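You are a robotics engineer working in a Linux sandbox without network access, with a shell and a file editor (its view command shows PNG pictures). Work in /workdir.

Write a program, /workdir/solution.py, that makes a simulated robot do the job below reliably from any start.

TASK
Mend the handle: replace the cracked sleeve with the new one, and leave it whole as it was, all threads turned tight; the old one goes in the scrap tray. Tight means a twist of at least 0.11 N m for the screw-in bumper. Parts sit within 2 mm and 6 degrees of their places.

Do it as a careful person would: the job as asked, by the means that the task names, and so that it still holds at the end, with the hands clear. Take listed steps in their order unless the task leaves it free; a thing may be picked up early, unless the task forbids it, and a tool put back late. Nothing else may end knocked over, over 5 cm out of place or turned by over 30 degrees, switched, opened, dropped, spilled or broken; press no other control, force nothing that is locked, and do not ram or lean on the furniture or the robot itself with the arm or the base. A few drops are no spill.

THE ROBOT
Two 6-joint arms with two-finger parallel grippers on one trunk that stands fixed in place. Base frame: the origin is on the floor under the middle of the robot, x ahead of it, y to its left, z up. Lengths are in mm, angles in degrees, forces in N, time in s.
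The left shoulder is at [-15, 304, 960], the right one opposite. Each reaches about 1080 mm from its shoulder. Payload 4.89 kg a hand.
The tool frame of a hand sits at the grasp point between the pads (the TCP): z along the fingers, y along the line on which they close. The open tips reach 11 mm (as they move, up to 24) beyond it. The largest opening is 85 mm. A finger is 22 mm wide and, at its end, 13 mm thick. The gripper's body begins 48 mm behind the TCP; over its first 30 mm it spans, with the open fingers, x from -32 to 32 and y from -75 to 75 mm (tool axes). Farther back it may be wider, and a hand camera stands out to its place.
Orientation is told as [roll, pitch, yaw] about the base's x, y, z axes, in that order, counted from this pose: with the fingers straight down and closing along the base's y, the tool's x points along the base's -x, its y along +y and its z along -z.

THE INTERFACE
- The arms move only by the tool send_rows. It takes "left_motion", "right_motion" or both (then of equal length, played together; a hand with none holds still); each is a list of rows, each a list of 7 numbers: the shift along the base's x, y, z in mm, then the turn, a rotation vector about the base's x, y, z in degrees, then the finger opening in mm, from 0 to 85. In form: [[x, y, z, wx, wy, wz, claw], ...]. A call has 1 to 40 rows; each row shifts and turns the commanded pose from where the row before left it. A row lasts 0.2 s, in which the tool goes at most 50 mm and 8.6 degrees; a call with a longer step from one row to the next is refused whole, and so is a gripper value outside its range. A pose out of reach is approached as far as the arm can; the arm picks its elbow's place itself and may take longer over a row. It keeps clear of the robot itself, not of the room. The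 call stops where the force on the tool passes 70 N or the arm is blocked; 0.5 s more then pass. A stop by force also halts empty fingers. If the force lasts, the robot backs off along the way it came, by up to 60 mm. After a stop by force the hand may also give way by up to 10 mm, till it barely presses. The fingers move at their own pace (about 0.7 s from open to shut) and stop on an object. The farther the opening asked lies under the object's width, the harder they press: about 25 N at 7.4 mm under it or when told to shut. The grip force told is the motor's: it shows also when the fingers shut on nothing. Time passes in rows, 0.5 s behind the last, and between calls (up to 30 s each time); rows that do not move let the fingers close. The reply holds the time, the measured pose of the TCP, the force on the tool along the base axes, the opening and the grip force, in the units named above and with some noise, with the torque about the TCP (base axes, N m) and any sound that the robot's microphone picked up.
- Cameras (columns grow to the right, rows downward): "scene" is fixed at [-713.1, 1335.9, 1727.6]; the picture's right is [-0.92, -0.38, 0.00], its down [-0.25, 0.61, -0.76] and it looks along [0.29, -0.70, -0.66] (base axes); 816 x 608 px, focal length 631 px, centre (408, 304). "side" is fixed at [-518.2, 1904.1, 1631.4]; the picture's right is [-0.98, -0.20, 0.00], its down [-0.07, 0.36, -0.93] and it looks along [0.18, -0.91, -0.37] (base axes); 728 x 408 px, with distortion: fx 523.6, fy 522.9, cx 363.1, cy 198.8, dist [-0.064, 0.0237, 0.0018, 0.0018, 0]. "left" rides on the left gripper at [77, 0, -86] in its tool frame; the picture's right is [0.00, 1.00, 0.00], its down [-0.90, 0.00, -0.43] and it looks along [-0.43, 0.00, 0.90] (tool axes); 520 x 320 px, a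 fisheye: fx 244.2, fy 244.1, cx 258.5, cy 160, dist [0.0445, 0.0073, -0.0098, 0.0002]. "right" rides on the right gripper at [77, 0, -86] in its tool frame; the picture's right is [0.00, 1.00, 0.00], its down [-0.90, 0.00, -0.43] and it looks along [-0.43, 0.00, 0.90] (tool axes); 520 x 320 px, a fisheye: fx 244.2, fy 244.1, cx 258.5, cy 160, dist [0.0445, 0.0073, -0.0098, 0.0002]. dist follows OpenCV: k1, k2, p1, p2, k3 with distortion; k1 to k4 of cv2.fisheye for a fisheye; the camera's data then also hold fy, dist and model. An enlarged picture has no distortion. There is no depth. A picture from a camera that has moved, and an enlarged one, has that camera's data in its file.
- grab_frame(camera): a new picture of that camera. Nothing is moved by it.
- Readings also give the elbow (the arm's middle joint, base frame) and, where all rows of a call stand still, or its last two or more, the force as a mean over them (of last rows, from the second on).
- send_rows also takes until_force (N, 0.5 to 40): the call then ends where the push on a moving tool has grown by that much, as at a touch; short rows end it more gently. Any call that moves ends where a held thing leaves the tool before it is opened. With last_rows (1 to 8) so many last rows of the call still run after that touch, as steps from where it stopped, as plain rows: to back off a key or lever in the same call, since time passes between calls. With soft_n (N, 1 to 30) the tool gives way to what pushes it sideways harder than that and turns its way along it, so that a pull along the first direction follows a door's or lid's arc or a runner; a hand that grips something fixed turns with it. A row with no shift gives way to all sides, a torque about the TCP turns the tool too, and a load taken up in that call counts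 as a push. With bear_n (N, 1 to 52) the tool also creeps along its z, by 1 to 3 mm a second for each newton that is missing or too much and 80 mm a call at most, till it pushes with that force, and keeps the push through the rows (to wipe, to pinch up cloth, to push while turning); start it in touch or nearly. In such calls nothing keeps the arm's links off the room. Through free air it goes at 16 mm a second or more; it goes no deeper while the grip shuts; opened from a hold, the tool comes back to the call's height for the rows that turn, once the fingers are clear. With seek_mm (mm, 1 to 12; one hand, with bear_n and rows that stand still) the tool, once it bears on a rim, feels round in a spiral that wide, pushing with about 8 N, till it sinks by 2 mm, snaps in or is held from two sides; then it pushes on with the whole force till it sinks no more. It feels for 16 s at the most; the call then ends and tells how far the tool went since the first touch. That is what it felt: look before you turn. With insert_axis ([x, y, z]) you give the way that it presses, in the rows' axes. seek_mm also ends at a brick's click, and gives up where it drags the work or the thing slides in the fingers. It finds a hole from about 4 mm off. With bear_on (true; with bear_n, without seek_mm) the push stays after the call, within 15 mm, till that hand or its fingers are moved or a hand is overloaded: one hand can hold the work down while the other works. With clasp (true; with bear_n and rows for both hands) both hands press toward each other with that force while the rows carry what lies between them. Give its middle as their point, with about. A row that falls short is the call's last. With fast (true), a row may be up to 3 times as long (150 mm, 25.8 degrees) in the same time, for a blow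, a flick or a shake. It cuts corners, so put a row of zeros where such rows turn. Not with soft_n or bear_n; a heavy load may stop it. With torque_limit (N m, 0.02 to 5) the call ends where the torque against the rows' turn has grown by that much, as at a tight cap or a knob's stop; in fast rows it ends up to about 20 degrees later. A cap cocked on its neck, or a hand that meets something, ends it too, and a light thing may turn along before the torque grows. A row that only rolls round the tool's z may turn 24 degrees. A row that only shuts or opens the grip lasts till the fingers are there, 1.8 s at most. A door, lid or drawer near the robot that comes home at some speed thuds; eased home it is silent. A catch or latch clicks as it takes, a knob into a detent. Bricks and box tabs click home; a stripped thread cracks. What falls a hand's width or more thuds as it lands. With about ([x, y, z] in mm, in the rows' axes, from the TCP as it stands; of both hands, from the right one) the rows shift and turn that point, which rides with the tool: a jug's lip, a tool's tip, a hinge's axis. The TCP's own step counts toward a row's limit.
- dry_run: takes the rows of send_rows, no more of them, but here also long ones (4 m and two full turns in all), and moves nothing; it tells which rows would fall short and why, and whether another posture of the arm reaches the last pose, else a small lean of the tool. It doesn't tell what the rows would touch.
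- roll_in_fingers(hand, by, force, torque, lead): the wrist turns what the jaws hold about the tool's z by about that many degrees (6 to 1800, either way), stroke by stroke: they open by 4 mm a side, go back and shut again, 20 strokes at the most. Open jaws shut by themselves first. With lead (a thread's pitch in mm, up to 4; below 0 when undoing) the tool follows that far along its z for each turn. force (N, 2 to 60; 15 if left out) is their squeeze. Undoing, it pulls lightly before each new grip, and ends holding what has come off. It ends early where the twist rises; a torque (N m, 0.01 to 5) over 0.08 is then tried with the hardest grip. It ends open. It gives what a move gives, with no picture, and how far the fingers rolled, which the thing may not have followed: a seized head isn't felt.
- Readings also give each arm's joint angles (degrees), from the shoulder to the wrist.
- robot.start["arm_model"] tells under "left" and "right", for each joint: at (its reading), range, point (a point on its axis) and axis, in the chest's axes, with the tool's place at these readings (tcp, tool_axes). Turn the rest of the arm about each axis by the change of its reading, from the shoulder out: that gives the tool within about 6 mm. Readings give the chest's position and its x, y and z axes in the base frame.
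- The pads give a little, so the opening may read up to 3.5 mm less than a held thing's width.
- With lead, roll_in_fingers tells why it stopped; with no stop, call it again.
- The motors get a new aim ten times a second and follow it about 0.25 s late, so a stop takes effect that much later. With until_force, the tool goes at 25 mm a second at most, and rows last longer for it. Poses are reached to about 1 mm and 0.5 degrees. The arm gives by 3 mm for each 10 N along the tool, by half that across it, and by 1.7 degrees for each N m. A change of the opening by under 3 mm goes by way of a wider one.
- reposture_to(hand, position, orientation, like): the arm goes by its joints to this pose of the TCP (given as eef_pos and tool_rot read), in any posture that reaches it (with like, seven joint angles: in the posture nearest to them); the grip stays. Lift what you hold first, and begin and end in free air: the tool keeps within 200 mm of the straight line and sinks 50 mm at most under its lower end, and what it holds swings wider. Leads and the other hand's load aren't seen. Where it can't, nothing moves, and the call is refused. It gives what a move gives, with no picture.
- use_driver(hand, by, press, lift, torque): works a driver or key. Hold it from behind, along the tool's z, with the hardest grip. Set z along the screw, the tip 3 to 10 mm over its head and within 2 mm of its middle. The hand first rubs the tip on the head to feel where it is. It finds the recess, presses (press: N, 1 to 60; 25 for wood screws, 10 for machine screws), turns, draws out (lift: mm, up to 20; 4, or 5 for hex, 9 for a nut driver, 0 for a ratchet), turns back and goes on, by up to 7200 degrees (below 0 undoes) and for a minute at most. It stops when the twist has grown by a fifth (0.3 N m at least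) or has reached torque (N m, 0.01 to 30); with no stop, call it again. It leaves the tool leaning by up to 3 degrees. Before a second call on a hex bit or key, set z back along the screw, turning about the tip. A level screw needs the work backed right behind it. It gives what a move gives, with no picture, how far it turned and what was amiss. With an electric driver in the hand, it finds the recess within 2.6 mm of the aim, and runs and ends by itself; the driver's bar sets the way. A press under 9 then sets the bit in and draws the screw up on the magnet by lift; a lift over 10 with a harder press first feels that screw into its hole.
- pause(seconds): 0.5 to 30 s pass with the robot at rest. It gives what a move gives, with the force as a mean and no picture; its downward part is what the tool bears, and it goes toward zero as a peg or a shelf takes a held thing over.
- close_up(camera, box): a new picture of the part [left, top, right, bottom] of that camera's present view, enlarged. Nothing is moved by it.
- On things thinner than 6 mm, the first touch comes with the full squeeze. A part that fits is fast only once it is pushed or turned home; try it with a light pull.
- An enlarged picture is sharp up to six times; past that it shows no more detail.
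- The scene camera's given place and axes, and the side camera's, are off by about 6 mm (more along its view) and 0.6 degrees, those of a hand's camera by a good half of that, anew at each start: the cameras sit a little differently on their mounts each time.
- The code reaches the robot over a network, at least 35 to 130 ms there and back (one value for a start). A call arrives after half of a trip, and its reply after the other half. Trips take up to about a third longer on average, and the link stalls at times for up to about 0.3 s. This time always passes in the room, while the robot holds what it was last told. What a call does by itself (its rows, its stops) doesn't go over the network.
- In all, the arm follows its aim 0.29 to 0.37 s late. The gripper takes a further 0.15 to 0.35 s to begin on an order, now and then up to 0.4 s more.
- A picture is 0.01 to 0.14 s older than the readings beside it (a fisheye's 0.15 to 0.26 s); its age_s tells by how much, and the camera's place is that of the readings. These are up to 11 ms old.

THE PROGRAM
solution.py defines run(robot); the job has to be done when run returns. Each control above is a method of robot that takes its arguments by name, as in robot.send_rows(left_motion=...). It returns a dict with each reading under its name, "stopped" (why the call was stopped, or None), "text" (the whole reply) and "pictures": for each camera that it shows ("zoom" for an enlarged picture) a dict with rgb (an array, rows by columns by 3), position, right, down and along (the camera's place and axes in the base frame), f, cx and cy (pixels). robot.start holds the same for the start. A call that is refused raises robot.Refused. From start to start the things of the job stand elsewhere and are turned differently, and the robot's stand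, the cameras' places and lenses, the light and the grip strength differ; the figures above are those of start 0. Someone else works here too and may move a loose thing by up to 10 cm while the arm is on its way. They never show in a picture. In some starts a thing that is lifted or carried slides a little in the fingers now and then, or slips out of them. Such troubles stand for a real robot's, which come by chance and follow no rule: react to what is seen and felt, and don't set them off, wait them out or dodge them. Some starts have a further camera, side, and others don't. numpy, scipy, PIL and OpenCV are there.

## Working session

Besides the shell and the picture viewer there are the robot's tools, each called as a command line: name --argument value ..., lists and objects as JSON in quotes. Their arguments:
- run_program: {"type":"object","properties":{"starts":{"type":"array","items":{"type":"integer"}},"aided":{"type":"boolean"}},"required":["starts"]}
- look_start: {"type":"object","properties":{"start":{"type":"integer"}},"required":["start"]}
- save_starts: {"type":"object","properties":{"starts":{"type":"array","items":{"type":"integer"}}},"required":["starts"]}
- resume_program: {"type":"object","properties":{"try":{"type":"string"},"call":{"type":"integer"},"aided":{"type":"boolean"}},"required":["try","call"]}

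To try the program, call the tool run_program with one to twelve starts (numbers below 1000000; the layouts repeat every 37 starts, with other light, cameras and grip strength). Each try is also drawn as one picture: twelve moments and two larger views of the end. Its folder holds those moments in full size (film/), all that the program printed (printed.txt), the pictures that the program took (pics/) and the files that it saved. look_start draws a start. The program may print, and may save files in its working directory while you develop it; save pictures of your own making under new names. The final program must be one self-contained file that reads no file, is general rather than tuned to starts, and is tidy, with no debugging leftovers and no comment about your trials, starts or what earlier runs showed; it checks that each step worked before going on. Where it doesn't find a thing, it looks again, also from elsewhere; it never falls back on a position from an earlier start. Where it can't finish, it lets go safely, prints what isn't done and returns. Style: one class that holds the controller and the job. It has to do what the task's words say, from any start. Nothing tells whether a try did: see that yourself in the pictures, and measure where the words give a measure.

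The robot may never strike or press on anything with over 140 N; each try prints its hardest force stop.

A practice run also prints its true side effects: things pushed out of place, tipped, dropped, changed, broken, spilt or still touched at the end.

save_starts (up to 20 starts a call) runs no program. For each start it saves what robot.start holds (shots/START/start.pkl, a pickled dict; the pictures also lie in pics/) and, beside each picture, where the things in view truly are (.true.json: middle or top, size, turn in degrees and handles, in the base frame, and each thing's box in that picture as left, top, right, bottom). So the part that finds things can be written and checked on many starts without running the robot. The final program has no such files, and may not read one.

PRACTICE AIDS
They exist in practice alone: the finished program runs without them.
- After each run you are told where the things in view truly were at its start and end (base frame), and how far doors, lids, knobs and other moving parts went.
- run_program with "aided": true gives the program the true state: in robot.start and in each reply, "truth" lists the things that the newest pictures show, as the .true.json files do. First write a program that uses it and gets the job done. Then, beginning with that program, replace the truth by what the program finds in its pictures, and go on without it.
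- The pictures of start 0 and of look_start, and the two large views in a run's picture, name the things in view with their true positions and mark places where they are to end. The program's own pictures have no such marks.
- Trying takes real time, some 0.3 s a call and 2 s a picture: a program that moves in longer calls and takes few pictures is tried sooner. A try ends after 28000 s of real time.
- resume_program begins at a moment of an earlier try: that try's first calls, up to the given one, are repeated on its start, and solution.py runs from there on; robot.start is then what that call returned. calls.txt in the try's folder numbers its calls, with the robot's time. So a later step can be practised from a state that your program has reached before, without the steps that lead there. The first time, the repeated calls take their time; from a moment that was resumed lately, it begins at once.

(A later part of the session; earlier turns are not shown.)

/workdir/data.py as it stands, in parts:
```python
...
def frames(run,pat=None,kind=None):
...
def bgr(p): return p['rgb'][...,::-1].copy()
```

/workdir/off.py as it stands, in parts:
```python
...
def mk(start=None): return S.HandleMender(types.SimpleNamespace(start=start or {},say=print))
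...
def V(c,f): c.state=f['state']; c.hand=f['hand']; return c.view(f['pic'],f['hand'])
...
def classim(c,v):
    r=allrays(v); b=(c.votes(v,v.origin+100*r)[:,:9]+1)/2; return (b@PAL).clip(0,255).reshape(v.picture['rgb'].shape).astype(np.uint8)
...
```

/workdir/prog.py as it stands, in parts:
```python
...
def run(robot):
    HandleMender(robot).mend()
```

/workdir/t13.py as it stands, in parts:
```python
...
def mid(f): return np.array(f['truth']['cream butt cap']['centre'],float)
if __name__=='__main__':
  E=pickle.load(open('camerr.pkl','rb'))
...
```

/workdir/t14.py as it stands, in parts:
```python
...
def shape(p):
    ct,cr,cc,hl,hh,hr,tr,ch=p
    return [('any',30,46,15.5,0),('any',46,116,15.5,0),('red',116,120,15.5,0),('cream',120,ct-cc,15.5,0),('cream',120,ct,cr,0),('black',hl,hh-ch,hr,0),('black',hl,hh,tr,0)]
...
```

run_program --starts '[7,27,6,8,11,0,3,4,5,9,10,12]' --aided true

```text
start 7: the program ran to its end; ended at 444 s after 196 calls; force stops 0; side effects: none; picture: runs/018_start7/film.png
truly, at the start (base frame, mm): sleeve middle [1045.0, 297.0, 772.0], turned 123.0 degrees; cream butt cap middle [879.0, 299.0, 872.0], turned -45.0 degrees; screw-in bumper middle [879.0, 299.0, 875.0], turned -45.0 degrees; cracked sleeve middle [879.0, 299.0, 818.0], turned -45.0 degrees; scrap tray top [882.0, 76.0, 744.0], turned 120.0 degrees; cream joint collar middle [503.0, 491.0, 766.0], turned -45.0 degrees; black joint ring middle [542.0, 453.0, 760.0], turned -45.0 degrees; nickel joint pin middle [618.0, 376.0, 788.0], turned -45.0 degrees; purple stitch ring middle [465.0, 529.0, 761.0], turned -45.0 degrees; brass joint ring middle [580.0, 414.0, 760.0], turned -45.0 degrees; joint parts board middle [561.0, 433.0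, 755.0], turned -45.0 degrees; red joint protector middle [656.0, 338.0, 774.0], turned -45.0 degrees; blue chalk box middle [402.0, 628.0, 751.0], turned -37.0 degrees
truly, at the end (base frame, mm): sleeve middle [879.0, 299.0, 818.0], turned 123.0 degrees; black stitch ring middle [879.0, 300.0, 853.0], turned -43.0 degrees; red trim ring middle [879.0, 300.0, 858.0], turned -43.0 degrees; cream butt cap middle [879.0, 299.0, 872.0], turned -43.0 degrees; screw-in bumper middle [879.0, 299.0, 875.0], turned 171.0 degrees; cracked sleeve middle [884.0, 75.0, 776.0], turned -60.0 degrees; scrap tray top [882.0, 76.0, 744.0], turned 120.0 degrees; scrap tray middle [882.0, 76.0, 754.0], turned 120.0 degrees; red joint protector middle [656.0, 338.0, 774.0], turned -45.0 degrees; nickel joint pin middle [618.0, 376.0, 788.0], turned -45.0 degrees; handle leaflet middle [1147.0, 433.0, 873.0], turned -45.0 degrees; brass joint ring middle [580.0, 414.0, 760.0], turned -45.0 degrees
The handle is mended and the cracked sleeve is in the tray.

start 27: the program ran to its end; ended at 636 s after 318 calls; force stops 0; side effects: none; picture: runs/018_start27/film.png
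truly, at the start (base frame, mm): sleeve middle [599.0, -501.0, 772.0], turned -175.0 degrees; black stitch ring middle [733.0, -360.0, 853.0], turned -90.0 degrees; cream butt cap middle [733.0, -360.0, 872.0], turned -90.0 degrees; screw-in bumper middle [733.0, -360.0, 875.0], turned -90.0 degrees; cracked sleeve middle [733.0, -360.0, 818.0], turned -90.0 degrees; scrap tray top [583.0, -367.0, 744.0], turned 111.0 degrees; nickel joint pin middle [603.0, -121.0, 788.0], turned -90.0 degrees; black joint ring middle [603.0, -13.0, 760.0], turned -90.0 degrees; brass joint ring middle [603.0, -67.0, 760.0], turned -90.0 degrees; cream joint collar middle [603.0, 41.0, 766.0], turned -90.0 degrees; red joint protector middle [603.0, -175.0, 774.0], turned -90.0 degrees; joint parts board middle [603.0, -40.0, 755.0], turned -90.0 degrees; purple stitch ring middle [603.0, 95.0, 761.0], turned -90.0 degrees; scrap tray middle [583.0, -367.0, 754.0], turned 111.0 degrees; blue chalk box middle [628.0, 210.0, 751.0], turned -82.0 degrees
truly, at the end (base frame, mm): sleeve middle [730.0, -501.0, 772.0], turned 170.0 degrees; black stitch ring middle [853.0, -342.0, 743.0], turned -105.0 degrees; cream butt cap middle [853.0, -342.0, 762.0], turned -105.0 degrees; screw-in bumper middle [853.0, -341.0, 766.0], turned 136.0 degrees; cracked sleeve middle [562.0, -391.0, 776.0], turned -87.0 degrees; scrap tray top [583.0, -367.0, 744.0], turned 111.0 degrees; scrap tray middle [583.0, -367.0, 754.0], turned 111.0 degrees; handle leaflet middle [995.0, -467.0, 873.0], turned -93.0 degrees; nickel joint pin middle [603.0, -121.0, 788.0], turned -90.0 degrees; black joint ring middle [603.0, -13.0, 760.0], turned -90.0 degrees; brass joint ring middle [603.0, -67.0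, 760.0], turned -90.0 degrees; cream joint collar middle [603.0, 41.0, 766.0], turned -90.0 degrees; red joint protector middle [603.0, -175.0, 774.0], turned -90.0 degrees; joint parts board middle [603.0, -40.0, 755.0], turned -90.0 degrees; purple stitch ring middle [603.0, 95.0, 761.0], turned -90.0 degrees; blue chalk box middle [628.0, 210.0, 751.0], turned -82.0 degrees
Looking again, as the new sleeve isn't where it was.
Looking again, as the new sleeve isn't where it was.
Looking again, as the new sleeve isn't where it was.
Looking again, as the new sleeve isn't where it was.
Looking again, as the new sleeve isn't where it was.
Looking again, as the new sleeve isn't where it was.
Looking again, as the new sleeve isn't where it was.
Looking again, as the new sleeve isn't where it was.
Looking again, as the new sleeve isn't where it was.
Looking again, as the new sleeve isn't where it was.
Giving up, as too much has gone wrong. Not done: the new sleeve isn't fitted; the stitch ring isn't fitted; the trim ring isn't fitted; the butt cap isn't fitted; the bumper isn't fitted; the bumper isn't tightened.

start 6: the program ran to its end; ended at 480 s after 226 calls; force stops 0; side effects: none; picture: runs/018_start6/film.png
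truly, at the start (base frame, mm): sleeve middle [638.0, -435.0, 772.0], turned -123.0 degrees; cream butt cap middle [733.0, -360.0, 872.0], turned -90.0 degrees; screw-in bumper middle [733.0, -360.0, 875.0], turned -90.0 degrees; cracked sleeve middle [733.0, -360.0, 818.0], turned -90.0 degrees; scrap tray top [763.0, -500.0, 744.0], turned -90.0 degrees; nickel joint pin middle [603.0, -121.0, 788.0], turned -90.0 degrees; brass joint ring middle [603.0, -67.0, 760.0], turned -90.0 degrees; black joint ring middle [603.0, -13.0, 760.0], turned -90.0 degrees; cream joint collar middle [603.0, 41.0, 766.0], turned -90.0 degrees; red joint protector middle [603.0, -175.0, 774.0], turned -90.0 degrees; joint parts board middle [603.0, -40.0, 755.0], turned -90.0 degrees; purple stitch ring middle [603.0, 95.0, 761.0], turned -90.0 degrees
truly, at the end (base frame, mm): sleeve middle [733.0, -360.0, 818.0], turned -122.0 degrees; black stitch ring middle [733.0, -360.0, 853.0], turned -92.0 degrees; red trim ring middle [733.0, -360.0, 858.0], turned -92.0 degrees; cream butt cap middle [733.0, -360.0, 872.0], turned -89.0 degrees; screw-in bumper middle [733.0, -360.0, 875.0], turned 112.0 degrees; cracked sleeve middle [763.0, -501.0, 776.0], turned -10.0 degrees; scrap tray top [763.0, -500.0, 744.0], turned -90.0 degrees; scrap tray middle [763.0, -500.0, 754.0], turned -90.0 degrees; red joint protector middle [603.0, -175.0, 774.0], turned -90.0 degrees; handle leaflet middle [987.0, -464.0, 873.0], turned -94.0 degrees; nickel joint pin middle [603.0, -121.0, 788.0], turned -90.0 degrees; brass joint ring middle [603.0, -67.0, 760.0], turned -90.0 degrees; black joint ring middle [603.0, -13.0, 760.0], turned -90.0 degrees; cream joint collar middle [603.0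, 41.0, 766.0], turned -90.0 degrees; joint parts board middle [603.0, -40.0, 755.0], turned -90.0 degrees; purple stitch ring middle [603.0, 95.0, 761.0], turned -90.0 degrees
Looking again, as the bumper is not to be seen.
The handle is mended and the cracked sleeve is in the tray.

start 8: the program ran to its end; ended at 431 s after 193 calls; force stops 0; side effects: none; picture: runs/018_start8/film.png
truly, at the start (base frame, mm): sleeve middle [757.0, 273.0, 772.0], turned 63.0 degrees; cream butt cap middle [879.0, 299.0, 872.0], turned -45.0 degrees; screw-in bumper middle [879.0, 299.0, 875.0], turned -45.0 degrees; cracked sleeve middle [879.0, 299.0, 818.0], turned -45.0 degrees; scrap tray top [924.0, 128.0, 744.0], turned -164.0 degrees; nickel joint pin middle [618.0, 376.0, 788.0], turned -45.0 degrees; black joint ring middle [542.0, 453.0, 760.0], turned -45.0 degrees; cream joint collar middle [503.0, 491.0, 766.0], turned -45.0 degrees; brass joint ring middle [580.0, 414.0, 760.0], turned -45.0 degrees; joint parts board middle [561.0, 433.0, 755.0], turned -45.0 degrees; red joint protector middle [656.0, 338.0, 774.0], turned -45.0 degrees; purple stitch ring middle [465.0, 529.0, 761.0], turned -45.0 degrees; blue chalk box middle [402.0, 628.0, 751.0], turned -37.0 degrees; green tip tin middle [469.0, 695.0, 748.0], turned -51.0 degrees; pin joint leaflet middle [843.0, 737.0, 873.0], turned -45.0 degrees
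truly, at the end (base frame, mm): sleeve middle [879.0, 299.0, 818.0], turned 63.0 degrees; black stitch ring middle [879.0, 299.0, 853.0], turned -44.0 degrees; red trim ring middle [879.0, 299.0, 858.0], turned -44.0 degrees; cream butt cap middle [879.0, 299.0, 872.0], turned -44.0 degrees; screw-in bumper middle [879.0, 299.0, 875.0], turned 100.0 degrees; cracked sleeve middle [925.0, 127.0, 776.0], turned -42.0 degrees; scrap tray top [924.0, 128.0, 744.0], turned -164.0 degrees; scrap tray middle [924.0, 128.0, 754.0], turned -164.0 degrees; red joint protector middle [656.0, 338.0, 774.0], turned -45.0 degrees; nickel joint pin middle [618.0, 376.0, 788.0], turned -45.0 degrees; handle leaflet middle [1151.0, 415.0, 873.0], turned -47.0 degrees; brass joint ring middle [580.0, 414.0, 760.0], turned -45.0 degrees
The handle is mended and the cracked sleeve is in the tray.

start 11: the program ran to its end; ended at 739 s after 382 calls; force stops 0; side effects: none; picture: runs/018_start11/film.png
truly, at the start (base frame, mm): sleeve middle [757.0, 166.0, 772.0], turned -109.0 degrees; cream butt cap middle [808.0, 370.0, 872.0], turned -45.0 degrees; screw-in bumper middle [808.0, 370.0, 875.0], turned -45.0 degrees; cracked sleeve middle [808.0, 370.0, 818.0], turned -45.0 degrees; scrap tray top [928.0, 292.0, 744.0], turned -45.0 degrees; nickel joint pin middle [547.0, 447.0, 788.0], turned -45.0 degrees; red joint protector middle [585.0, 409.0, 774.0], turned -45.0 degrees; brass joint ring middle [509.0, 485.0, 760.0], turned -45.0 degrees; black joint ring middle [471.0, 523.0, 760.0], turned -45.0 degrees; cream joint collar middle [433.0, 562.0, 766.0], turned -45.0 degrees; joint parts board middle [490.0, 504.0, 755.0], turned -45.0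 degrees
truly, at the end (base frame, mm): sleeve middle [808.0, 370.0, 818.0], turned -99.0 degrees; black stitch ring middle [722.0, 285.0, 743.0], turned -38.0 degrees; red trim ring middle [719.0, 284.0, 748.0], turned -36.0 degrees; cream butt cap middle [723.0, 285.0, 762.0], turned -37.0 degrees; screw-in bumper middle [723.0, 285.0, 766.0], turned -153.0 degrees; cracked sleeve middle [929.0, 290.0, 776.0], turned -43.0 degrees; scrap tray top [928.0, 292.0, 744.0], turned -45.0 degrees; red joint protector middle [585.0, 409.0, 774.0], turned -45.0 degrees; scrap tray middle [928.0, 292.0, 754.0], turned -45.0 degrees; nickel joint pin middle [547.0, 447.0, 788.0], turned -45.0 degrees; brass joint ring middle [509.0, 485.0, 760.0], turned -45.0 degrees; joint parts board middle [490.0, 504.0, 755.0], turned -45.0 degrees; black joint ring middle [471.0, 523.0, 760.0], turned -45.0 degrees; handle leaflet middle [1080.0, 494.0, 873.0], turned -47.0 degrees; cream joint collar middle [433.0, 562.0, 766.0], turned -45.0 degrees
Looking again, as stopped in row 7 (left hand): the held thing left the tool; the commanded pose is now the measured one.
Looking again, as the stitch ring is not to be seen.
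Looking again, as the stitch ring fell off on the way.
Looking again, as the stitch ring is not to be seen.
Looking again, as the stitch ring fell off on the way.
Looking again, as the stitch ring is not to be seen.
Looking again, as the stitch ring fell off on the way.
Looking again, as the stitch ring is not to be seen.
Looking again, as the trim ring is not to be seen.
Looking again, as the stitch ring fell off on the way.
Giving up, as too much has gone wrong. Not done: the stitch ring isn't fitted; the trim ring isn't fitted; the butt cap isn't fitted; the bumper isn't fitted; the bumper isn't tightened.

start 0: the program ran to its end; ended at 437 s after 189 calls; force stops 0; side effects: none; picture: runs/018_start0/film.png
truly, at the start (base frame, mm): sleeve middle [824.0, -313.0, 772.0], turned -81.0 degrees; black stitch ring middle [733.0, -310.0, 853.0], turned -90.0 degrees; cream butt cap middle [733.0, -310.0, 872.0], turned -90.0 degrees; screw-in bumper middle [733.0, -310.0, 875.0], turned -90.0 degrees; cracked sleeve middle [733.0, -310.0, 818.0], turned -90.0 degrees; scrap tray top [763.0, -450.0, 744.0], turned -90.0 degrees; nickel joint pin middle [603.0, -71.0, 788.0], turned -90.0 degrees; brass joint ring middle [603.0, -17.0, 760.0], turned -90.0 degrees; black joint ring middle [603.0, 37.0, 760.0], turned -90.0 degrees; red joint protector middle [603.0, -125.0, 774.0], turned -90.0 degrees; cream joint collar middle [603.0, 91.0, 766.0], turned -90.0 degrees; joint parts board middle [603.0, 10.0, 755.0], turned -90.0 degrees; purple stitch ring middle [603.0, 145.0, 761.0], turned -90.0 degrees
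truly, at the end (base frame, mm): sleeve middle [733.0, -310.0, 818.0], turned -84.0 degrees; black stitch ring middle [733.0, -310.0, 853.0], turned -89.0 degrees; red trim ring middle [733.0, -310.0, 858.0], turned -89.0 degrees; cream butt cap middle [733.0, -310.0, 872.0], turned -89.0 degrees; screw-in bumper middle [733.0, -310.0, 875.0], turned 135.0 degrees; cracked sleeve middle [755.0, -468.0, 776.0], turned -33.0 degrees; scrap tray top [763.0, -450.0, 744.0], turned -90.0 degrees; scrap tray middle [763.0, -450.0, 754.0], turned -90.0 degrees; red joint protector middle [603.0, -125.0, 774.0], turned -90.0 degrees; handle leaflet middle [964.0, -412.0, 873.0], turned -90.0 degrees; nickel joint pin middle [603.0, -71.0, 788.0], turned -90.0 degrees; brass joint ring middle [603.0, -17.0, 760.0], turned -90.0 degrees; black joint ring middle [603.0, 37.0, 760.0], turned -90.0 degrees; cream joint collar middle [603.0, 91.0, 766.0], turned -90.0 degrees; joint parts board middle [603.0, 10.0, 755.0], turned -90.0 degrees; purple stitch ring middle [603.0, 145.0, 761.0], turned -90.0 degrees
The handle is mended and the cracked sleeve is in the tray.

start 3: the program ran to its end; ended at 419 s after 196 calls; force stops 0; side effects: none; picture: runs/018_start3/film.png
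truly, at the start (base frame, mm): sleeve middle [981.0, 225.0, 772.0], turned -177.0 degrees; black stitch ring middle [808.0, 370.0, 853.0], turned -45.0 degrees; red trim ring middle [808.0, 370.0, 858.0], turned -45.0 degrees; cream butt cap middle [808.0, 370.0, 872.0], turned -45.0 degrees; screw-in bumper middle [808.0, 370.0, 875.0], turned -45.0 degrees; cracked sleeve middle [808.0, 370.0, 818.0], turned -45.0 degrees; scrap tray top [734.0, 211.0, 744.0], turned -133.0 degrees; nickel joint pin middle [547.0, 447.0, 788.0], turned -45.0 degrees; brass joint ring middle [509.0, 485.0, 760.0], turned -45.0 degrees; black joint ring middle [471.0, 523.0, 760.0], turned -45.0 degrees; cream joint collar middle [433.0, 561.0, 766.0], turned -45.0 degrees; red joint protector middle [585.0, 409.0, 774.0], turned -45.0 degrees; joint parts board middle [490.0, 504.0, 755.0], turned -45.0 degrees; purple stitch ring middle [395.0, 600.0, 761.0], turned -45.0 degrees; scrap tray middle [734.0, 211.0, 754.0], turned -133.0 degrees; pin joint leaflet middle [772.0, 807.0, 873.0], turned -45.0 degrees
truly, at the end (base frame, mm): sleeve middle [808.0, 370.0, 818.0], turned -179.0 degrees; black stitch ring middle [808.0, 369.0, 853.0], turned -44.0 degrees; red trim ring middle [808.0, 369.0, 858.0], turned -44.0 degrees; cream butt cap middle [808.0, 369.0, 872.0], turned -45.0 degrees; screw-in bumper middle [808.0, 370.0, 875.0], turned 179.0 degrees; cracked sleeve middle [732.0, 210.0, 776.0], turned -42.0 degrees; scrap tray top [734.0, 211.0, 744.0], turned -133.0 degrees; scrap tray middle [734.0, 211.0, 754.0], turned -133.0 degrees; red joint protector middle [585.0, 409.0, 774.0], turned -45.0 degrees; nickel joint pin middle [547.0, 447.0, 788.0], turned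 -45.0 degrees; handle leaflet middle [1086.0, 501.0, 873.0], turned -46.0 degrees; brass joint ring middle [509.0, 485.0, 760.0], turned -45.0 degrees
The handle is mended and the cracked sleeve is in the tray.

start 4: the program ran to its end; ended at 465 s after 193 calls; force stops 0; side effects: none; picture: runs/018_start4/film.png
truly, at the start (base frame, mm): sleeve middle [906.0, 279.0, 772.0], turned 79.0 degrees; cream butt cap middle [808.0, 299.0, 872.0], turned -45.0 degrees; screw-in bumper middle [808.0, 299.0, 875.0], turned -45.0 degrees; cracked sleeve middle [808.0, 299.0, 818.0], turned -45.0 degrees; scrap tray top [701.0, 194.0, 744.0], turned 134.0 degrees; nickel joint pin middle [547.0, 376.0, 788.0], turned -45.0 degrees; cream joint collar middle [433.0, 491.0, 766.0], turned -45.0 degrees; black joint ring middle [471.0, 453.0, 760.0], turned -45.0 degrees; brass joint ring middle [509.0, 414.0, 760.0], turned -45.0 degrees; joint parts board middle [490.0, 433.0, 755.0], turned -45.0 degrees; red joint protector middle [585.0, 338.0, 774.0], turned -45.0 degrees; purple stitch ring middle [395.0, 529.0, 761.0], turned -45.0 degrees; blue chalk box middle [331.0, 628.0, 751.0], turned -37.0 degrees; green tip tin middle [398.0, 695.0, 748.0], turned -51.0 degrees
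truly, at the end (base frame, mm): sleeve middle [808.0, 299.0, 818.0], turned 79.0 degrees; black stitch ring middle [809.0, 299.0, 853.0], turned -44.0 degrees; red trim ring middle [809.0, 299.0, 858.0], turned -44.0 degrees; cream butt cap middle [809.0, 299.0, 872.0], turned -43.0 degrees; screw-in bumper middle [808.0, 299.0, 875.0], turned 122.0 degrees; cracked sleeve middle [699.0, 193.0, 776.0], turned -44.0 degrees; scrap tray top [701.0, 194.0, 744.0], turned 134.0 degrees; scrap tray middle [701.0, 194.0, 754.0], turned 134.0 degrees; red joint protector middle [585.0, 338.0, 774.0], turned -45.0 degrees; nickel joint pin middle [547.0, 376.0, 788.0], turned -45.0 degrees; handle leaflet middle [1079.0, 428.0, 873.0], turned -44.0 degrees; brass joint ring middle [509.0, 414.0, 760.0], turned -45.0 degrees
The handle is mended and the cracked sleeve is in the tray.

start 5: the program ran to its end; ended at 410 s after 196 calls; force stops 0; side effects: none; picture: runs/018_start5/film.png
truly, at the start (base frame, mm): sleeve middle [665.0, 317.0, 772.0], turned -169.0 degrees; black stitch ring middle [773.0, 334.0, 853.0], turned -45.0 degrees; cream butt cap middle [773.0, 334.0, 872.0], turned -45.0 degrees; screw-in bumper middle [773.0, 334.0, 875.0], turned -45.0 degrees; cracked sleeve middle [773.0, 334.0, 818.0], turned -45.0 degrees; scrap tray top [809.0, 146.0, 744.0], turned 122.0 degrees; nickel joint pin middle [512.0, 412.0, 788.0], turned -45.0 degrees; red joint protector middle [550.0, 373.0, 774.0], turned -45.0 degrees; brass joint ring middle [474.0, 450.0, 760.0], turned -45.0 degrees; black joint ring middle [436.0, 488.0, 760.0], turned -45.0 degrees; joint parts board middle [455.0, 469.0, 755.0], turned -45.0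 degrees; cream joint collar middle [397.0, 526.0, 766.0], turned -45.0 degrees; pin joint leaflet middle [737.0, 772.0, 873.0], turned -45.0 degrees; purple stitch ring middle [359.0, 564.0, 761.0], turned -45.0 degrees
truly, at the end (base frame, mm): sleeve middle [773.0, 334.0, 818.0], turned -164.0 degrees; black stitch ring middle [773.0, 334.0, 853.0], turned -43.0 degrees; red trim ring middle [773.0, 334.0, 858.0], turned -43.0 degrees; cream butt cap middle [773.0, 334.0, 872.0], turned -44.0 degrees; screw-in bumper middle [773.0, 334.0, 875.0], turned 173.0 degrees; cracked sleeve middle [810.0, 143.0, 776.0], turned -44.0 degrees; scrap tray top [809.0, 146.0, 744.0], turned 122.0 degrees; scrap tray middle [809.0, 146.0, 754.0], turned 122.0 degrees; red joint protector middle [550.0, 373.0, 774.0], turned -45.0 degrees; nickel joint pin middle [512.0, 412.0, 788.0], turned -45.0 degrees; brass joint ring middle [474.0, 450.0, 760.0], turned -45.0 degrees; handle leaflet middle [1067.0, 479.0, 873.0], turned -43.0 degrees
The handle is mended and the cracked sleeve is in the tray.

start 9: the program ran to its end; ended at 434 s after 191 calls; force stops 0; side effects: none; picture: runs/018_start9/film.png
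truly, at the start (base frame, mm): sleeve middle [742.0, 187.0, 772.0], turned 163.0 degrees; black stitch ring middle [773.0, 334.0, 853.0], turned -45.0 degrees; cream butt cap middle [773.0, 334.0, 872.0], turned -45.0 degrees; screw-in bumper middle [773.0, 334.0, 875.0], turned -45.0 degrees; cracked sleeve middle [773.0, 334.0, 818.0], turned -45.0 degrees; scrap tray top [868.0, 226.0, 744.0], turned -17.0 degrees; nickel joint pin middle [512.0, 412.0, 788.0], turned -45.0 degrees; pin joint leaflet middle [737.0, 772.0, 873.0], turned -45.0 degrees; brass joint ring middle [474.0, 450.0, 760.0], turned -45.0 degrees; black joint ring middle [436.0, 488.0, 760.0], turned -45.0 degrees; red joint protector middle [550.0, 373.0, 774.0], turned -45.0 degrees; cream joint collar middle [397.0, 526.0, 766.0], turned -45.0 degrees; joint parts board middle [455.0, 469.0, 755.0], turned -45.0 degrees; purple stitch ring middle [359.0, 564.0, 761.0], turned -45.0 degrees
truly, at the end (base frame, mm): sleeve middle [773.0, 335.0, 818.0], turned 165.0 degrees; black stitch ring middle [773.0, 335.0, 853.0], turned -42.0 degrees; red trim ring middle [773.0, 335.0, 858.0], turned -41.0 degrees; cream butt cap middle [773.0, 335.0, 872.0], turned -41.0 degrees; screw-in bumper middle [773.0, 334.0, 875.0], turned 106.0 degrees; cracked sleeve middle [870.0, 228.0, 776.0], turned -41.0 degrees; scrap tray top [868.0, 226.0, 744.0], turned -17.0 degrees; scrap tray middle [868.0, 226.0, 754.0], turned -17.0 degrees; red joint protector middle [550.0, 373.0, 774.0], turned -45.0 degrees; nickel joint pin middle [512.0, 412.0, 788.0], turned -45.0 degrees; handle leaflet middle [1053.0, 457.0, 873.0], turned -45.0 degrees; brass joint ring middle [474.0, 450.0, 760.0],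 turned -45.0 degrees
The handle is mended and the cracked sleeve is in the tray.

start 10: the program ran to its end; ended at 436 s after 193 calls; force stops 0; side effects: none; picture: runs/018_start10/film.png
truly, at the start (base frame, mm): sleeve middle [804.0, 224.0, 772.0], turned 87.0 degrees; black stitch ring middle [808.0, 370.0, 853.0], turned -45.0 degrees; cream butt cap middle [808.0, 370.0, 872.0], turned -45.0 degrees; screw-in bumper middle [808.0, 370.0, 875.0], turned -45.0 degrees; cracked sleeve middle [808.0, 370.0, 818.0], turned -45.0 degrees; scrap tray top [928.0, 292.0, 744.0], turned -45.0 degrees; nickel joint pin middle [547.0, 447.0, 788.0], turned -45.0 degrees; cream joint collar middle [433.0, 561.0, 766.0], turned -45.0 degrees; black joint ring middle [471.0, 523.0, 760.0], turned -45.0 degrees; brass joint ring middle [509.0, 485.0, 760.0], turned -45.0 degrees; purple stitch ring middle [395.0, 600.0, 761.0], turned -45.0 degrees; joint parts board middle [490.0, 504.0, 755.0], turned -45.0 degrees; red joint protector middle [585.0, 409.0, 774.0], turned -45.0 degrees; blue chalk box middle [331.0, 699.0, 751.0], turned -37.0 degrees; green tip tin middle [398.0, 766.0, 748.0], turned -51.0 degrees; pin joint leaflet middle [772.0, 807.0, 873.0], turned -45.0 degrees
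truly, at the end (base frame, mm): sleeve middle [808.0, 370.0, 818.0], turned 91.0 degrees; black stitch ring middle [808.0, 370.0, 853.0], turned -44.0 degrees; red trim ring middle [808.0, 370.0, 858.0], turned -44.0 degrees; cream butt cap middle [808.0, 370.0, 872.0], turned -43.0 degrees; screw-in bumper middle [808.0, 370.0, 875.0], turned 105.0 degrees; cracked sleeve middle [933.0, 290.0, 776.0], turned -41.0 degrees; scrap tray top [928.0, 292.0, 744.0], turned -45.0 degrees; scrap tray middle [928.0, 292.0, 754.0], turned -45.0 degrees; red joint protector middle [585.0, 409.0, 774.0], turned -45.0 degrees; nickel joint pin middle [547.0, 447.0, 788.0], turned -45.0 degrees; handle leaflet middle [1076.0, 485.0, 873.0], turned -44.0 degrees; brass joint ring middle [509.0, 485.0, 760.0], turned -45.0 degrees
The handle is mended and the cracked sleeve is in the tray.

start 12: the program ran to its end; ended at 429 s after 198 calls; force stops 0; side effects: none; picture: runs/018_start12/film.png
truly, at the start (base frame, mm): sleeve middle [813.0, -305.0, 772.0], turned -171.0 degrees; black stitch ring middle [683.0, -360.0, 853.0], turned -90.0 degrees; cream butt cap middle [683.0, -360.0, 872.0], turned -90.0 degrees; screw-in bumper middle [683.0, -360.0, 875.0], turned -90.0 degrees; cracked sleeve middle [683.0, -360.0, 818.0], turned -90.0 degrees; scrap tray top [521.0, -456.0, 744.0], turned 161.0 degrees; nickel joint pin middle [553.0, -121.0, 788.0], turned -90.0 degrees; black joint ring middle [553.0, -13.0, 760.0], turned -90.0 degrees; brass joint ring middle [553.0, -67.0, 760.0], turned -90.0 degrees; cream joint collar middle [553.0, 41.0, 766.0], turned -90.0 degrees; red joint protector middle [553.0, -175.0, 774.0], turned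 -90.0 degrees; joint parts board middle [553.0, -40.0, 755.0], turned -90.0 degrees; purple stitch ring middle [553.0, 95.0, 761.0], turned -90.0 degrees; scrap tray middle [521.0, -456.0, 754.0], turned 161.0 degrees; blue chalk box middle [578.0, 210.0, 751.0], turned -82.0 degrees; green tip tin middle [673.0, 210.0, 748.0], turned -96.0 degrees
truly, at the end (base frame, mm): sleeve middle [683.0, -360.0, 818.0], turned -170.0 degrees; black stitch ring middle [683.0, -360.0, 853.0], turned -89.0 degrees; red trim ring middle [683.0, -360.0, 858.0], turned -89.0 degrees; cream butt cap middle [683.0, -360.0, 872.0], turned -89.0 degrees; screw-in bumper middle [683.0, -360.0, 875.0], turned 127.0 degrees; cracked sleeve middle [521.0, -457.0, 776.0], turned -15.0 degrees; scrap tray top [521.0, -456.0, 744.0], turned 161.0 degrees; scrap tray middle [521.0, -456.0, 754.0], turned 161.0 degrees; nickel joint pin middle [553.0, -121.0, 788.0], turned -90.0 degrees; black joint ring middle [553.0, -13.0, 760.0], turned -90.0 degrees; brass joint ring middle [553.0, -67.0, 760.0], turned -90.0 degrees; cream joint collar middle [553.0, 41.0, 766.0], turned -90.0 degrees; red joint protector middle [553.0, -175.0, 774.0], turned -90.0 degrees; joint parts board middle [553.0, -40.0, 755.0], turned -90.0 degrees; purple stitch ring middle [553.0, 95.0, 761.0], turned -90.0 degrees; handle leaflet middle [955.0, -459.0, 873.0], turned -90.0 degrees
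The handle is mended and the cracked sleeve is in the tray.
```

```bash
cd /workdir; python showlog.py 018_start27 XXX | cut -c1-220 | head -60
```

```text
  # 10 calib [0.8, 0.65, 0.7, 0.61] [-2.99, -1.32, -0.21, -0.03, -0.17, 0.01] [-2.23, -0.76, 1.06, 1.98, 0.74, 0.04, 0.11, -0.83]
  # 10 ERR handle [-1.26, -0.42]
  # 12 inspect ('old', 'black', 'red', 'cap', 'bumper') -1.0 0.8 [2.5, 0.0]
  # 14 tray [-150.04, -9.23, 0.0] 109.0 0.21 11633.71
  # 16 tray2 [-150.05, -8.23, 0.0] 110.0 0.48 14038.99
  # 16 guess new [-132.65, -142.51, 32.0] [0.0, 0.0] 0.99 1598.44
  # 18 examine new ('new',) [-133.15, -142.51, 32.0] [0.0, 0.0] 1807.21 1955.14
  # 70 load ('black', 'red', 'cap', 'bumper') [455, 455, 438] 0.62 2.62 loose 469.55 0.0 [2.62, 2.0]
  # 70 ERR load black before [1.7, 0.13, 1.2] after [1.69, 0.13, -1.43] tilt 0
  # 72 load ('black', 'red', 'cap', 'bumper') [491, 511, 520] 0.59 -3.75 loose 500.6 -0.25 [-3.0, -1.0]
  # 72 ERR load black before [0.7, -0.55, -2.33] after [0.71, -0.55, 1.42] tilt 0
  # 80 inspect ('old',) 0 0.62 [2.5, 1.5]
  # 82 verify tray 0.22 12278.13 [-2.0, -2.0]
  # 82 verify ('new',) 0.98 1393.22 [-1.0, 0.0]
  # 82 verify ('black', 'red', 'cap', 'bumper') 0.38 1425.03 [-2.0, -3.0]
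  # 90 load ('old',) [966] 0.76 -3.0 loose 965.98 -0.25 [-3.0, 0.5]
  # 90 ERR load old before [-0.5, 0.11, -0.7] after [-0.5, 0.11, 2.3] tilt 1
  # 92 load ('old',) [974] 0.76 0.94 loose 984.94 -3.25 [0.94, 6.5]
  # 92 ERR load old before [0.11, -0.76, 2.7] after [0.11, -0.76, 1.76] tilt 1
  # 93 tray check 0.77 9670.21 [3.0, 0.0, 0.0]
  # 100 inspect () 0 0.53 [1.0, 0.75]
  # 102 verify tray 0.21 11355.68 [0.0, -1.0]
  # 102 verify ('new',) 0.97 1399.58 [1.0, 0.0]
  # 102 verify ('black', 'red', 'cap', 'bumper') 0.39 1399.58 [1.0, -1.0]
  # 102 verify ('old',) -0.03 763.41 [5.0, -3.0]
  # 102 guess old [-146.42, -12.86, 36.0] [0.0, 0.0] -0.02 889.7
  # 102 guess old [-161.51, -0.02, 36.0] [0.0, 0.0] -0.13 1108.35
  # 102 guess old [-143.93, -11.87, 36.0] [0.0, 0.0] -0.01 897.24
  # 104 verify tray 0.35 12952.47 [2.0, 3.0]
  # 104 verify ('new',) 0.91 1482.28 [3.0, 1.0]
  # 104 verify ('black', 'red', 'cap', 'bumper') 0.34 1386.86 [3.0, -3.0]
  # 104 guess old [-150.49, -9.48, 36.0] [0.0, 0.0] 0.48 1967.89
  # 106 examine old ('old',) [-154.71, -36.53, 19.5] [-15.0, 90.0] 1441.04 1835.36
  # 108 examine old ('old',) [-170.26, -32.19, 36.0] [0.0, 0.0] 1554.75 2541.68
  # 108 guess old [-147.39, -15.21, 36.0] [0.0, 0.0] 0.7 1251.61
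  # 110 examine old ('old',) [-155.67, -36.79, 19.5] [-13.5, 90.0] 1441.81 1898.77
  # 112 examine old ('old',) [-168.72, -31.93, 36.0] [0.0, 0.0] 1520.54 2501.17
  # 112 guess old [-148.33, -13.22, 32.0] [0.0, 0.0] 0.67 897.24
  # 114 examine old ('old',) [-152.58, -36.76, 19.5] [-13.5, 90.0] 1500.08 1877.64
  # 116 examine old ('old',) [-154.11, -33.78, 19.5] [-1.5, 90.0] 1565.52 2027.36
  # 119 hover ('new',) 0.73 904.78 [0.75, 0.5, 0.0] [54.29, -25.0]
  # 128 load ('new',) [24] 0.04 -3.38 loose 85.3 0.75 [-14.38, 5.0]
  # 128 ERR load new before [-0.8, -0.6, 0.18] after [-2.24, -0.6, 3.23] tilt 0
  # 130 load ('new',) [-201] -0.31 1.5 loose -88.46 6.0 [-8.5, 9.5]
  # 130 ERR load new before [-1.35, 0.09, 3.43] after [-10.4, 0.12, 8.56] tilt 0
  # 137 inspect () 0 0.55 [1.5, 1.5]
  # 139 verify tray 0.19 9968.82 [-1.0, -1.0]
  # 139 verify ('black', 'red', 'cap', 'bumper') 0.42 1418.66 [-1.0, -2.0]
  # 139 verify ('old',) -0.16 2023.03 [-2.0, -3.0]
  # 139 guess new [-112.35, -207.05, 15.5] [76.5, 90.0] 0.9 2118.69
  # 141 examine new ('new',) [-112.8, -212.05, 15.5] [78.0, 90.0] 1522.43 1780.76
  # 141 guess old [-200.06, -31.75, 19.5] [166.5, 90.0] 0.17 912.32
  # 143 examine old ('old',) [-168.05, -31.92, 36.0] [0.0, 0.0] 1213.54 1541.21
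  # 145 examine old ('old',) [-168.04, -32.92, 36.0] [0.0, 0.0] 1253.62 1948.09
  # 148 hover ('new',) 0.78 1905.38 [1.5, 1.5, 0.0] [-102.0, 40.0]
  # 156 load ('new',) [614] 0.46 -0.94 loose 791.94 0.5 [-8.44, -15.0]
  # 156 ERR load new before [-1.33, 0.25, 1.37] after [-0.73, 0.25, 2.09] tilt 90
  # 158 load ('new',) [688] 0.5 -1.88 loose 757.52 -7.0 [-9.38, -7.0]
  # 158 ERR load new before [-0.94, -1.24, 0.5] after [-2.38, -1.23, 1.71] tilt 180
  # 165 inspect () 0 0.55 [2.0, 2.5]
```

```bash
cd /workdir && python showlog.py 018_start11 XXX "" 60-250 | grep -v "verify\|guess" | cut -c1-250 | head -50; echo; python showlog.py 018_start6 XXX | grep -i "inspect\|MISHAP" | cut -c1-250
```

```text
  # 73 load ('black', 'red', 'cap', 'bumper') [519, 511, 487] 0.69 2.81 loose 520.33 0.0 [2.56, -1.0]
  # 73 ERR load black before [0.92, -0.99, -0.3] after [0.91, -1.0, -3.11] tilt 1
  # 75 load ('black', 'red', 'cap', 'bumper') [494, 508, 478] 0.75 1.5 loose 499.67 0.0 [1.5, 2.5]
  # 75 ERR load black before [0.37, -0.66, -2.61] after [0.36, -0.66, -4.11] tilt 1
  # 83 inspect ('old',) 0 0.68 [0.75, -0.5]
  # 94 load ('old',) [1017] 0.76 -3.0 loose 1025.22 -0.75 [-6.0, 6.0]
  # 94 ERR load old before [-0.72, -0.86, -0.6] after [-0.72, -0.87, 2.4] tilt 1
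  # 96 load ('old',) [1019] 0.81 5.06 loose 1018.6 0.0 [5.06, 0.0]
  # 96 ERR load old before [0.25, -0.55, 2.8] after [0.25, -0.53, -2.26] tilt 1
  # 97 tray check 0.81 10627.42 [-2.0, 2.0, 0.0]
  # 104 inspect () 0 0.38 [0.0, 0.75]
  # 109 hover ('new',) 0.99 1609.28 [0.25, 1.25, 0.0] [7.07, 0.0]
  # 119 load ('new',) [1082] 0.87 0.56 loose 1089.26 2.0 [-3.44, 0.0]
  # 119 ERR load new before [-0.66, 1.5, -0.2] after [-0.65, 1.5, -0.77] tilt 0
  # 121 load ('new',) [1185] 0.95 -1.88 loose 1192.22 -1.0 [-3.62, 4.5]
  # 121 ERR load new before [-0.72, -0.36, -1.06] after [-0.73, -0.35, 0.82] tilt 0
  # 129 inspect ('new',) 0 0.69 [-0.5, 0.25]
  # 134 hover ('black', 'red', 'cap', 'bumper') 0.84 1335.18 [1.5, 0.5, 0.0] [7.07, 0.0]
  # 141 load ('black', 'red', 'cap', 'bumper') [560, 580, 560] 0.75 1.69 loose 593.51 -0.5 [2.19, -3.5]
  # 141 ERR load black before [-1.35, -0.34, 1.0] after [-1.35, -0.34, -0.69] tilt 0
  # 142 MISHAP put_on stopped in row 7 (left hand): the held thing left the tool; the commanded pose is now the measured one tcp [-50.0, 13.0, 184.0] 25.0 new[0, 1, 78]/0 old[29, -142, 36]/0 black[-106, 16, 3]/0 red[-111, 15, 8]/0 cap[-109, 13, 22]/0
  # 147 inspect ('new',) 0 0.45 [0.0, 0.5]
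  # 151 examine black ('black', 'red', 'cap', 'bumper') [-108.6, 12.77, 17.5] [0.0, 0.0] 397.44 1826.56
  # 153 examine bumper ('red', 'cap', 'bumper') [-106.12, 11.71, 14.5] [0.0, 0.0] 975.16 1705.02
  # 157 examine black ('black',) [12.02, -91.1, 15.5] [138.0, 90.0] -690.56 103.92
  # 166 examine black ('black',) [-115.2, 13.94, 15.5] [9.0, 90.0] -450.46 274.78
  # 168 examine black ('black',) [-114.85, 15.22, 15.5] [7.5, 90.0] -458.25 269.49
  # 170 examine black ('black',) [-115.2, 14.4, 15.5] [190.5, 90.0] -452.5 269.49
  # 170 MISHAP take_stock the stitch ring is not to be seen tcp [-131.0, 17.0, 102.0] 85.1 new[0, 1, 78]/0 old[29, -142, 36]/0 black[-106, 16, 3]/0 red[-111, 15, 8]/0 cap[-109, 13, 22]/0 bumper[-108, 13, 26]/3
  # 172 inspect ('new',) 0 0.83 [-0.25, -0.25]
  # 176 examine old ('old',) [29.17, -143.34, 36.0] [0.0, 0.0] 1738.74 1934.0
  # 178 examine black ('black', 'red', 'cap', 'bumper') [-110.47, 12.77, 17.5] [0.0, 0.0] 1794.94 1784.28
  # 181 hover ('black', 'red', 'cap', 'bumper') 0.82 1338.32 [1.0, 0.75, 0.0] [7.07, 0.0]
  # 188 load ('red', 'cap', 'bumper') [538, 612, 593] 0.85 5.81 loose 659.94 -0.5 [6.31, -3.5]
  # 188 ERR load red before [1.22, -0.51, 2.11] after [1.24, -0.53, -3.71] tilt 0
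  # 190 load ('red', 'cap', 'bumper') [513, 493] 0.74 -0.38 loose 544.77 1.5 [-4.38, -7.0]
  # 190 ERR load red before [2.11, -0.23, -3.8] after [2.11, -0.23, -3.43] tilt 0
  # 190 MISHAP put_on the stitch ring fell off on the way tcp [-0.0, -1.0, 181.0] 30.5 new[0, 1, 78]/0 old[29, -142, 36]/0 black[0, -1, 158]/0 red[-2, 1, 164]/0 cap[1, -2, 178]/0 bumper[1, -2, 180]/0
  # 194 load ('red', 'cap', 'bumper') [512, 463] 0.87 3.19 loose 529.62 0.0 [3.19, -13.0]
  # 194 ERR load red before [2.77, 0.16, -2.73] after [2.78, 0.14, -5.91] tilt 0
  # 202 inspect ('new',) 0 0.18 [1.0, 0.0]
  # 210 examine black ('black',) [-111.54, -9.46, 15.5] [7.5, 90.0] -443.34 295.91
  # 212 examine black ('black',) [-122.25, -13.35, 15.5] [144.0, 90.0] -379.07 482.62
  # 214 examine black ('black',) [-111.4, -9.82, 15.5] [10.5, 90.0] -450.64 287.11
  # 219 MISHAP take_stock the stitch ring is not to be seen tcp [60.0, 61.0, 269.0] 84.9 new[0, 1, 78]/0 old[29, -142, 36]/0 black[-119, -1, 3]/0 red[-120, 1, 8]/0 cap[-118, -2, 22]/0 bumper[-117, -1, 26]/0
  # 221 inspect ('new',) 0 0.78 [0.25, 0.0]
  # 225 examine old ('old',) [28.82, -141.82, 36.0] [0.0, 0.0] 1826.6 1963.95
  # 227 examine black ('black', 'red', 'cap', 'bumper') [-118.47, -2.77, 17.5] [0.0, 0.0] 1789.41 1770.19
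  # 230 hover ('black', 'red', 'cap', 'bumper') 0.82 1337.53 [0.75, 1.25, 0.0] [7.07, -0.0]
  # 239 load ('red', 'cap', 'bumper') [548, 620, 610] 0.83 2.62 loose 669.38 0.5 [-0.38, -7.0]

  # 12 inspect ('old', 'black', 'red', 'cap', 'bumper') -0.5 0.78 [0.0, -0.5]
  # 81 inspect ('old',) 0 0.6 [0.25, -0.5]
  # 101 inspect () 0 0.41 [-0.75, 0.5]
  # 127 inspect ('new',) 0 0.61 [1.25, 0.75]
  # 155 inspect ('new', 'black', 'red', 'cap') 0 0.71 [1.25, -0.5]
  # 185 MISHAP take_stock the bumper is not to be seen tcp [-129.0, -59.0, 94.0] 85.3 new[0, 0, 78]/0 old[30, -141, 36]/0 black[0, 0, 113]/0 red[0, 0, 118]/0 cap[0, 0, 132]/0 bumper[0, 0, 144]/0
  # 187 inspect ('new', 'black', 'red', 'cap', 'bumper') 9.5 0.61 [0.5, -0.25]
  # 224 inspect ('new', 'black', 'red', 'cap', 'bumper') -0.25 0.61 [0.75, 1.25]
```

```bash
cd /workdir && cat data.py && cat > look.py <<'EOF'
# look.py out run:n run:n ... -> picture + class image side by side
from off import *
import cv2
def tile(run,n,size=300):
    f=next(f for f in frames(run) if f['n']==n); c=mk(); v=V(c,f)
    ims=[bgr(f['pic']),classim(c,v)]
    h,w=ims[0].shape[:2]; ims=[cv2.resize(i,(int(w*size/h),size),interpolation=cv2.INTER_AREA) for i in ims]
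    cv2.putText(ims[0],f"{run.split('start')[1]}:{n} {w}",(3,14),0,0.5,(0,255,255),1)
    return np.vstack(ims)
if __name__=='__main__':
    ts=[]
    for a in sys.argv[2:]:
        r,ns=a.split(':')
        for n in ns.split(','): ts.append(tile(r.replace('_','_start'),int(n)))
    cv2.imwrite(f'v/{sys.argv[1]}.png',np.hstack(ts))
EOF
python look.py a 018_27:128,130,102,106 018_6:155
```

```text
import json,glob,os,numpy as np,cv2
from dev import *
from scipy.spatial.transform import Rotation
def frames(run,pat=None,kind=None):
    import re
    L=[json.loads(l) for l in open(f'runs/{run}/log.jsonl')]; L=[l for l in L if 'call' in l]
    hand='left' if any('left_motion' in l.get('args',{}) for l in L) else 'right'
    files=sorted((f for f in glob.glob(f'runs/{run}/pics/*.png') if not os.path.basename(f).startswith('000')),key=lambda f:int(os.path.basename(f).split('_')[0]))
    truth={};k=0;out=[];st=None
    for l in L:
        truth={**truth,**l['truth']}
        if hand+'_eef_pos' in l: st=l
        if l['call'] in('grab_frame','close_up'):
            f=files[k];k+=1
            if pat and not re.search(pat,l['tag']): continue
            if kind and (kind=='zoom')!=(l['call']=='close_up'): continue
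            out.append(dict(run=run,file=f,pic=loadpic(f),tag=l['tag'],zoom=l['call']=='close_up',truth=truth,state=st,hand=hand,n=l['n'],gap=st[hand+'_finger_gap'],tcp=np.array(st[hand+'_eef_pos']),axes=Rotation.from_euler('xyz',st[hand+'_tool_rot'],degrees=True).as_matrix()@np.diag([-1,1,-1.])))
    return out
def bgr(p): return p['rgb'][...,::-1].copy()
```

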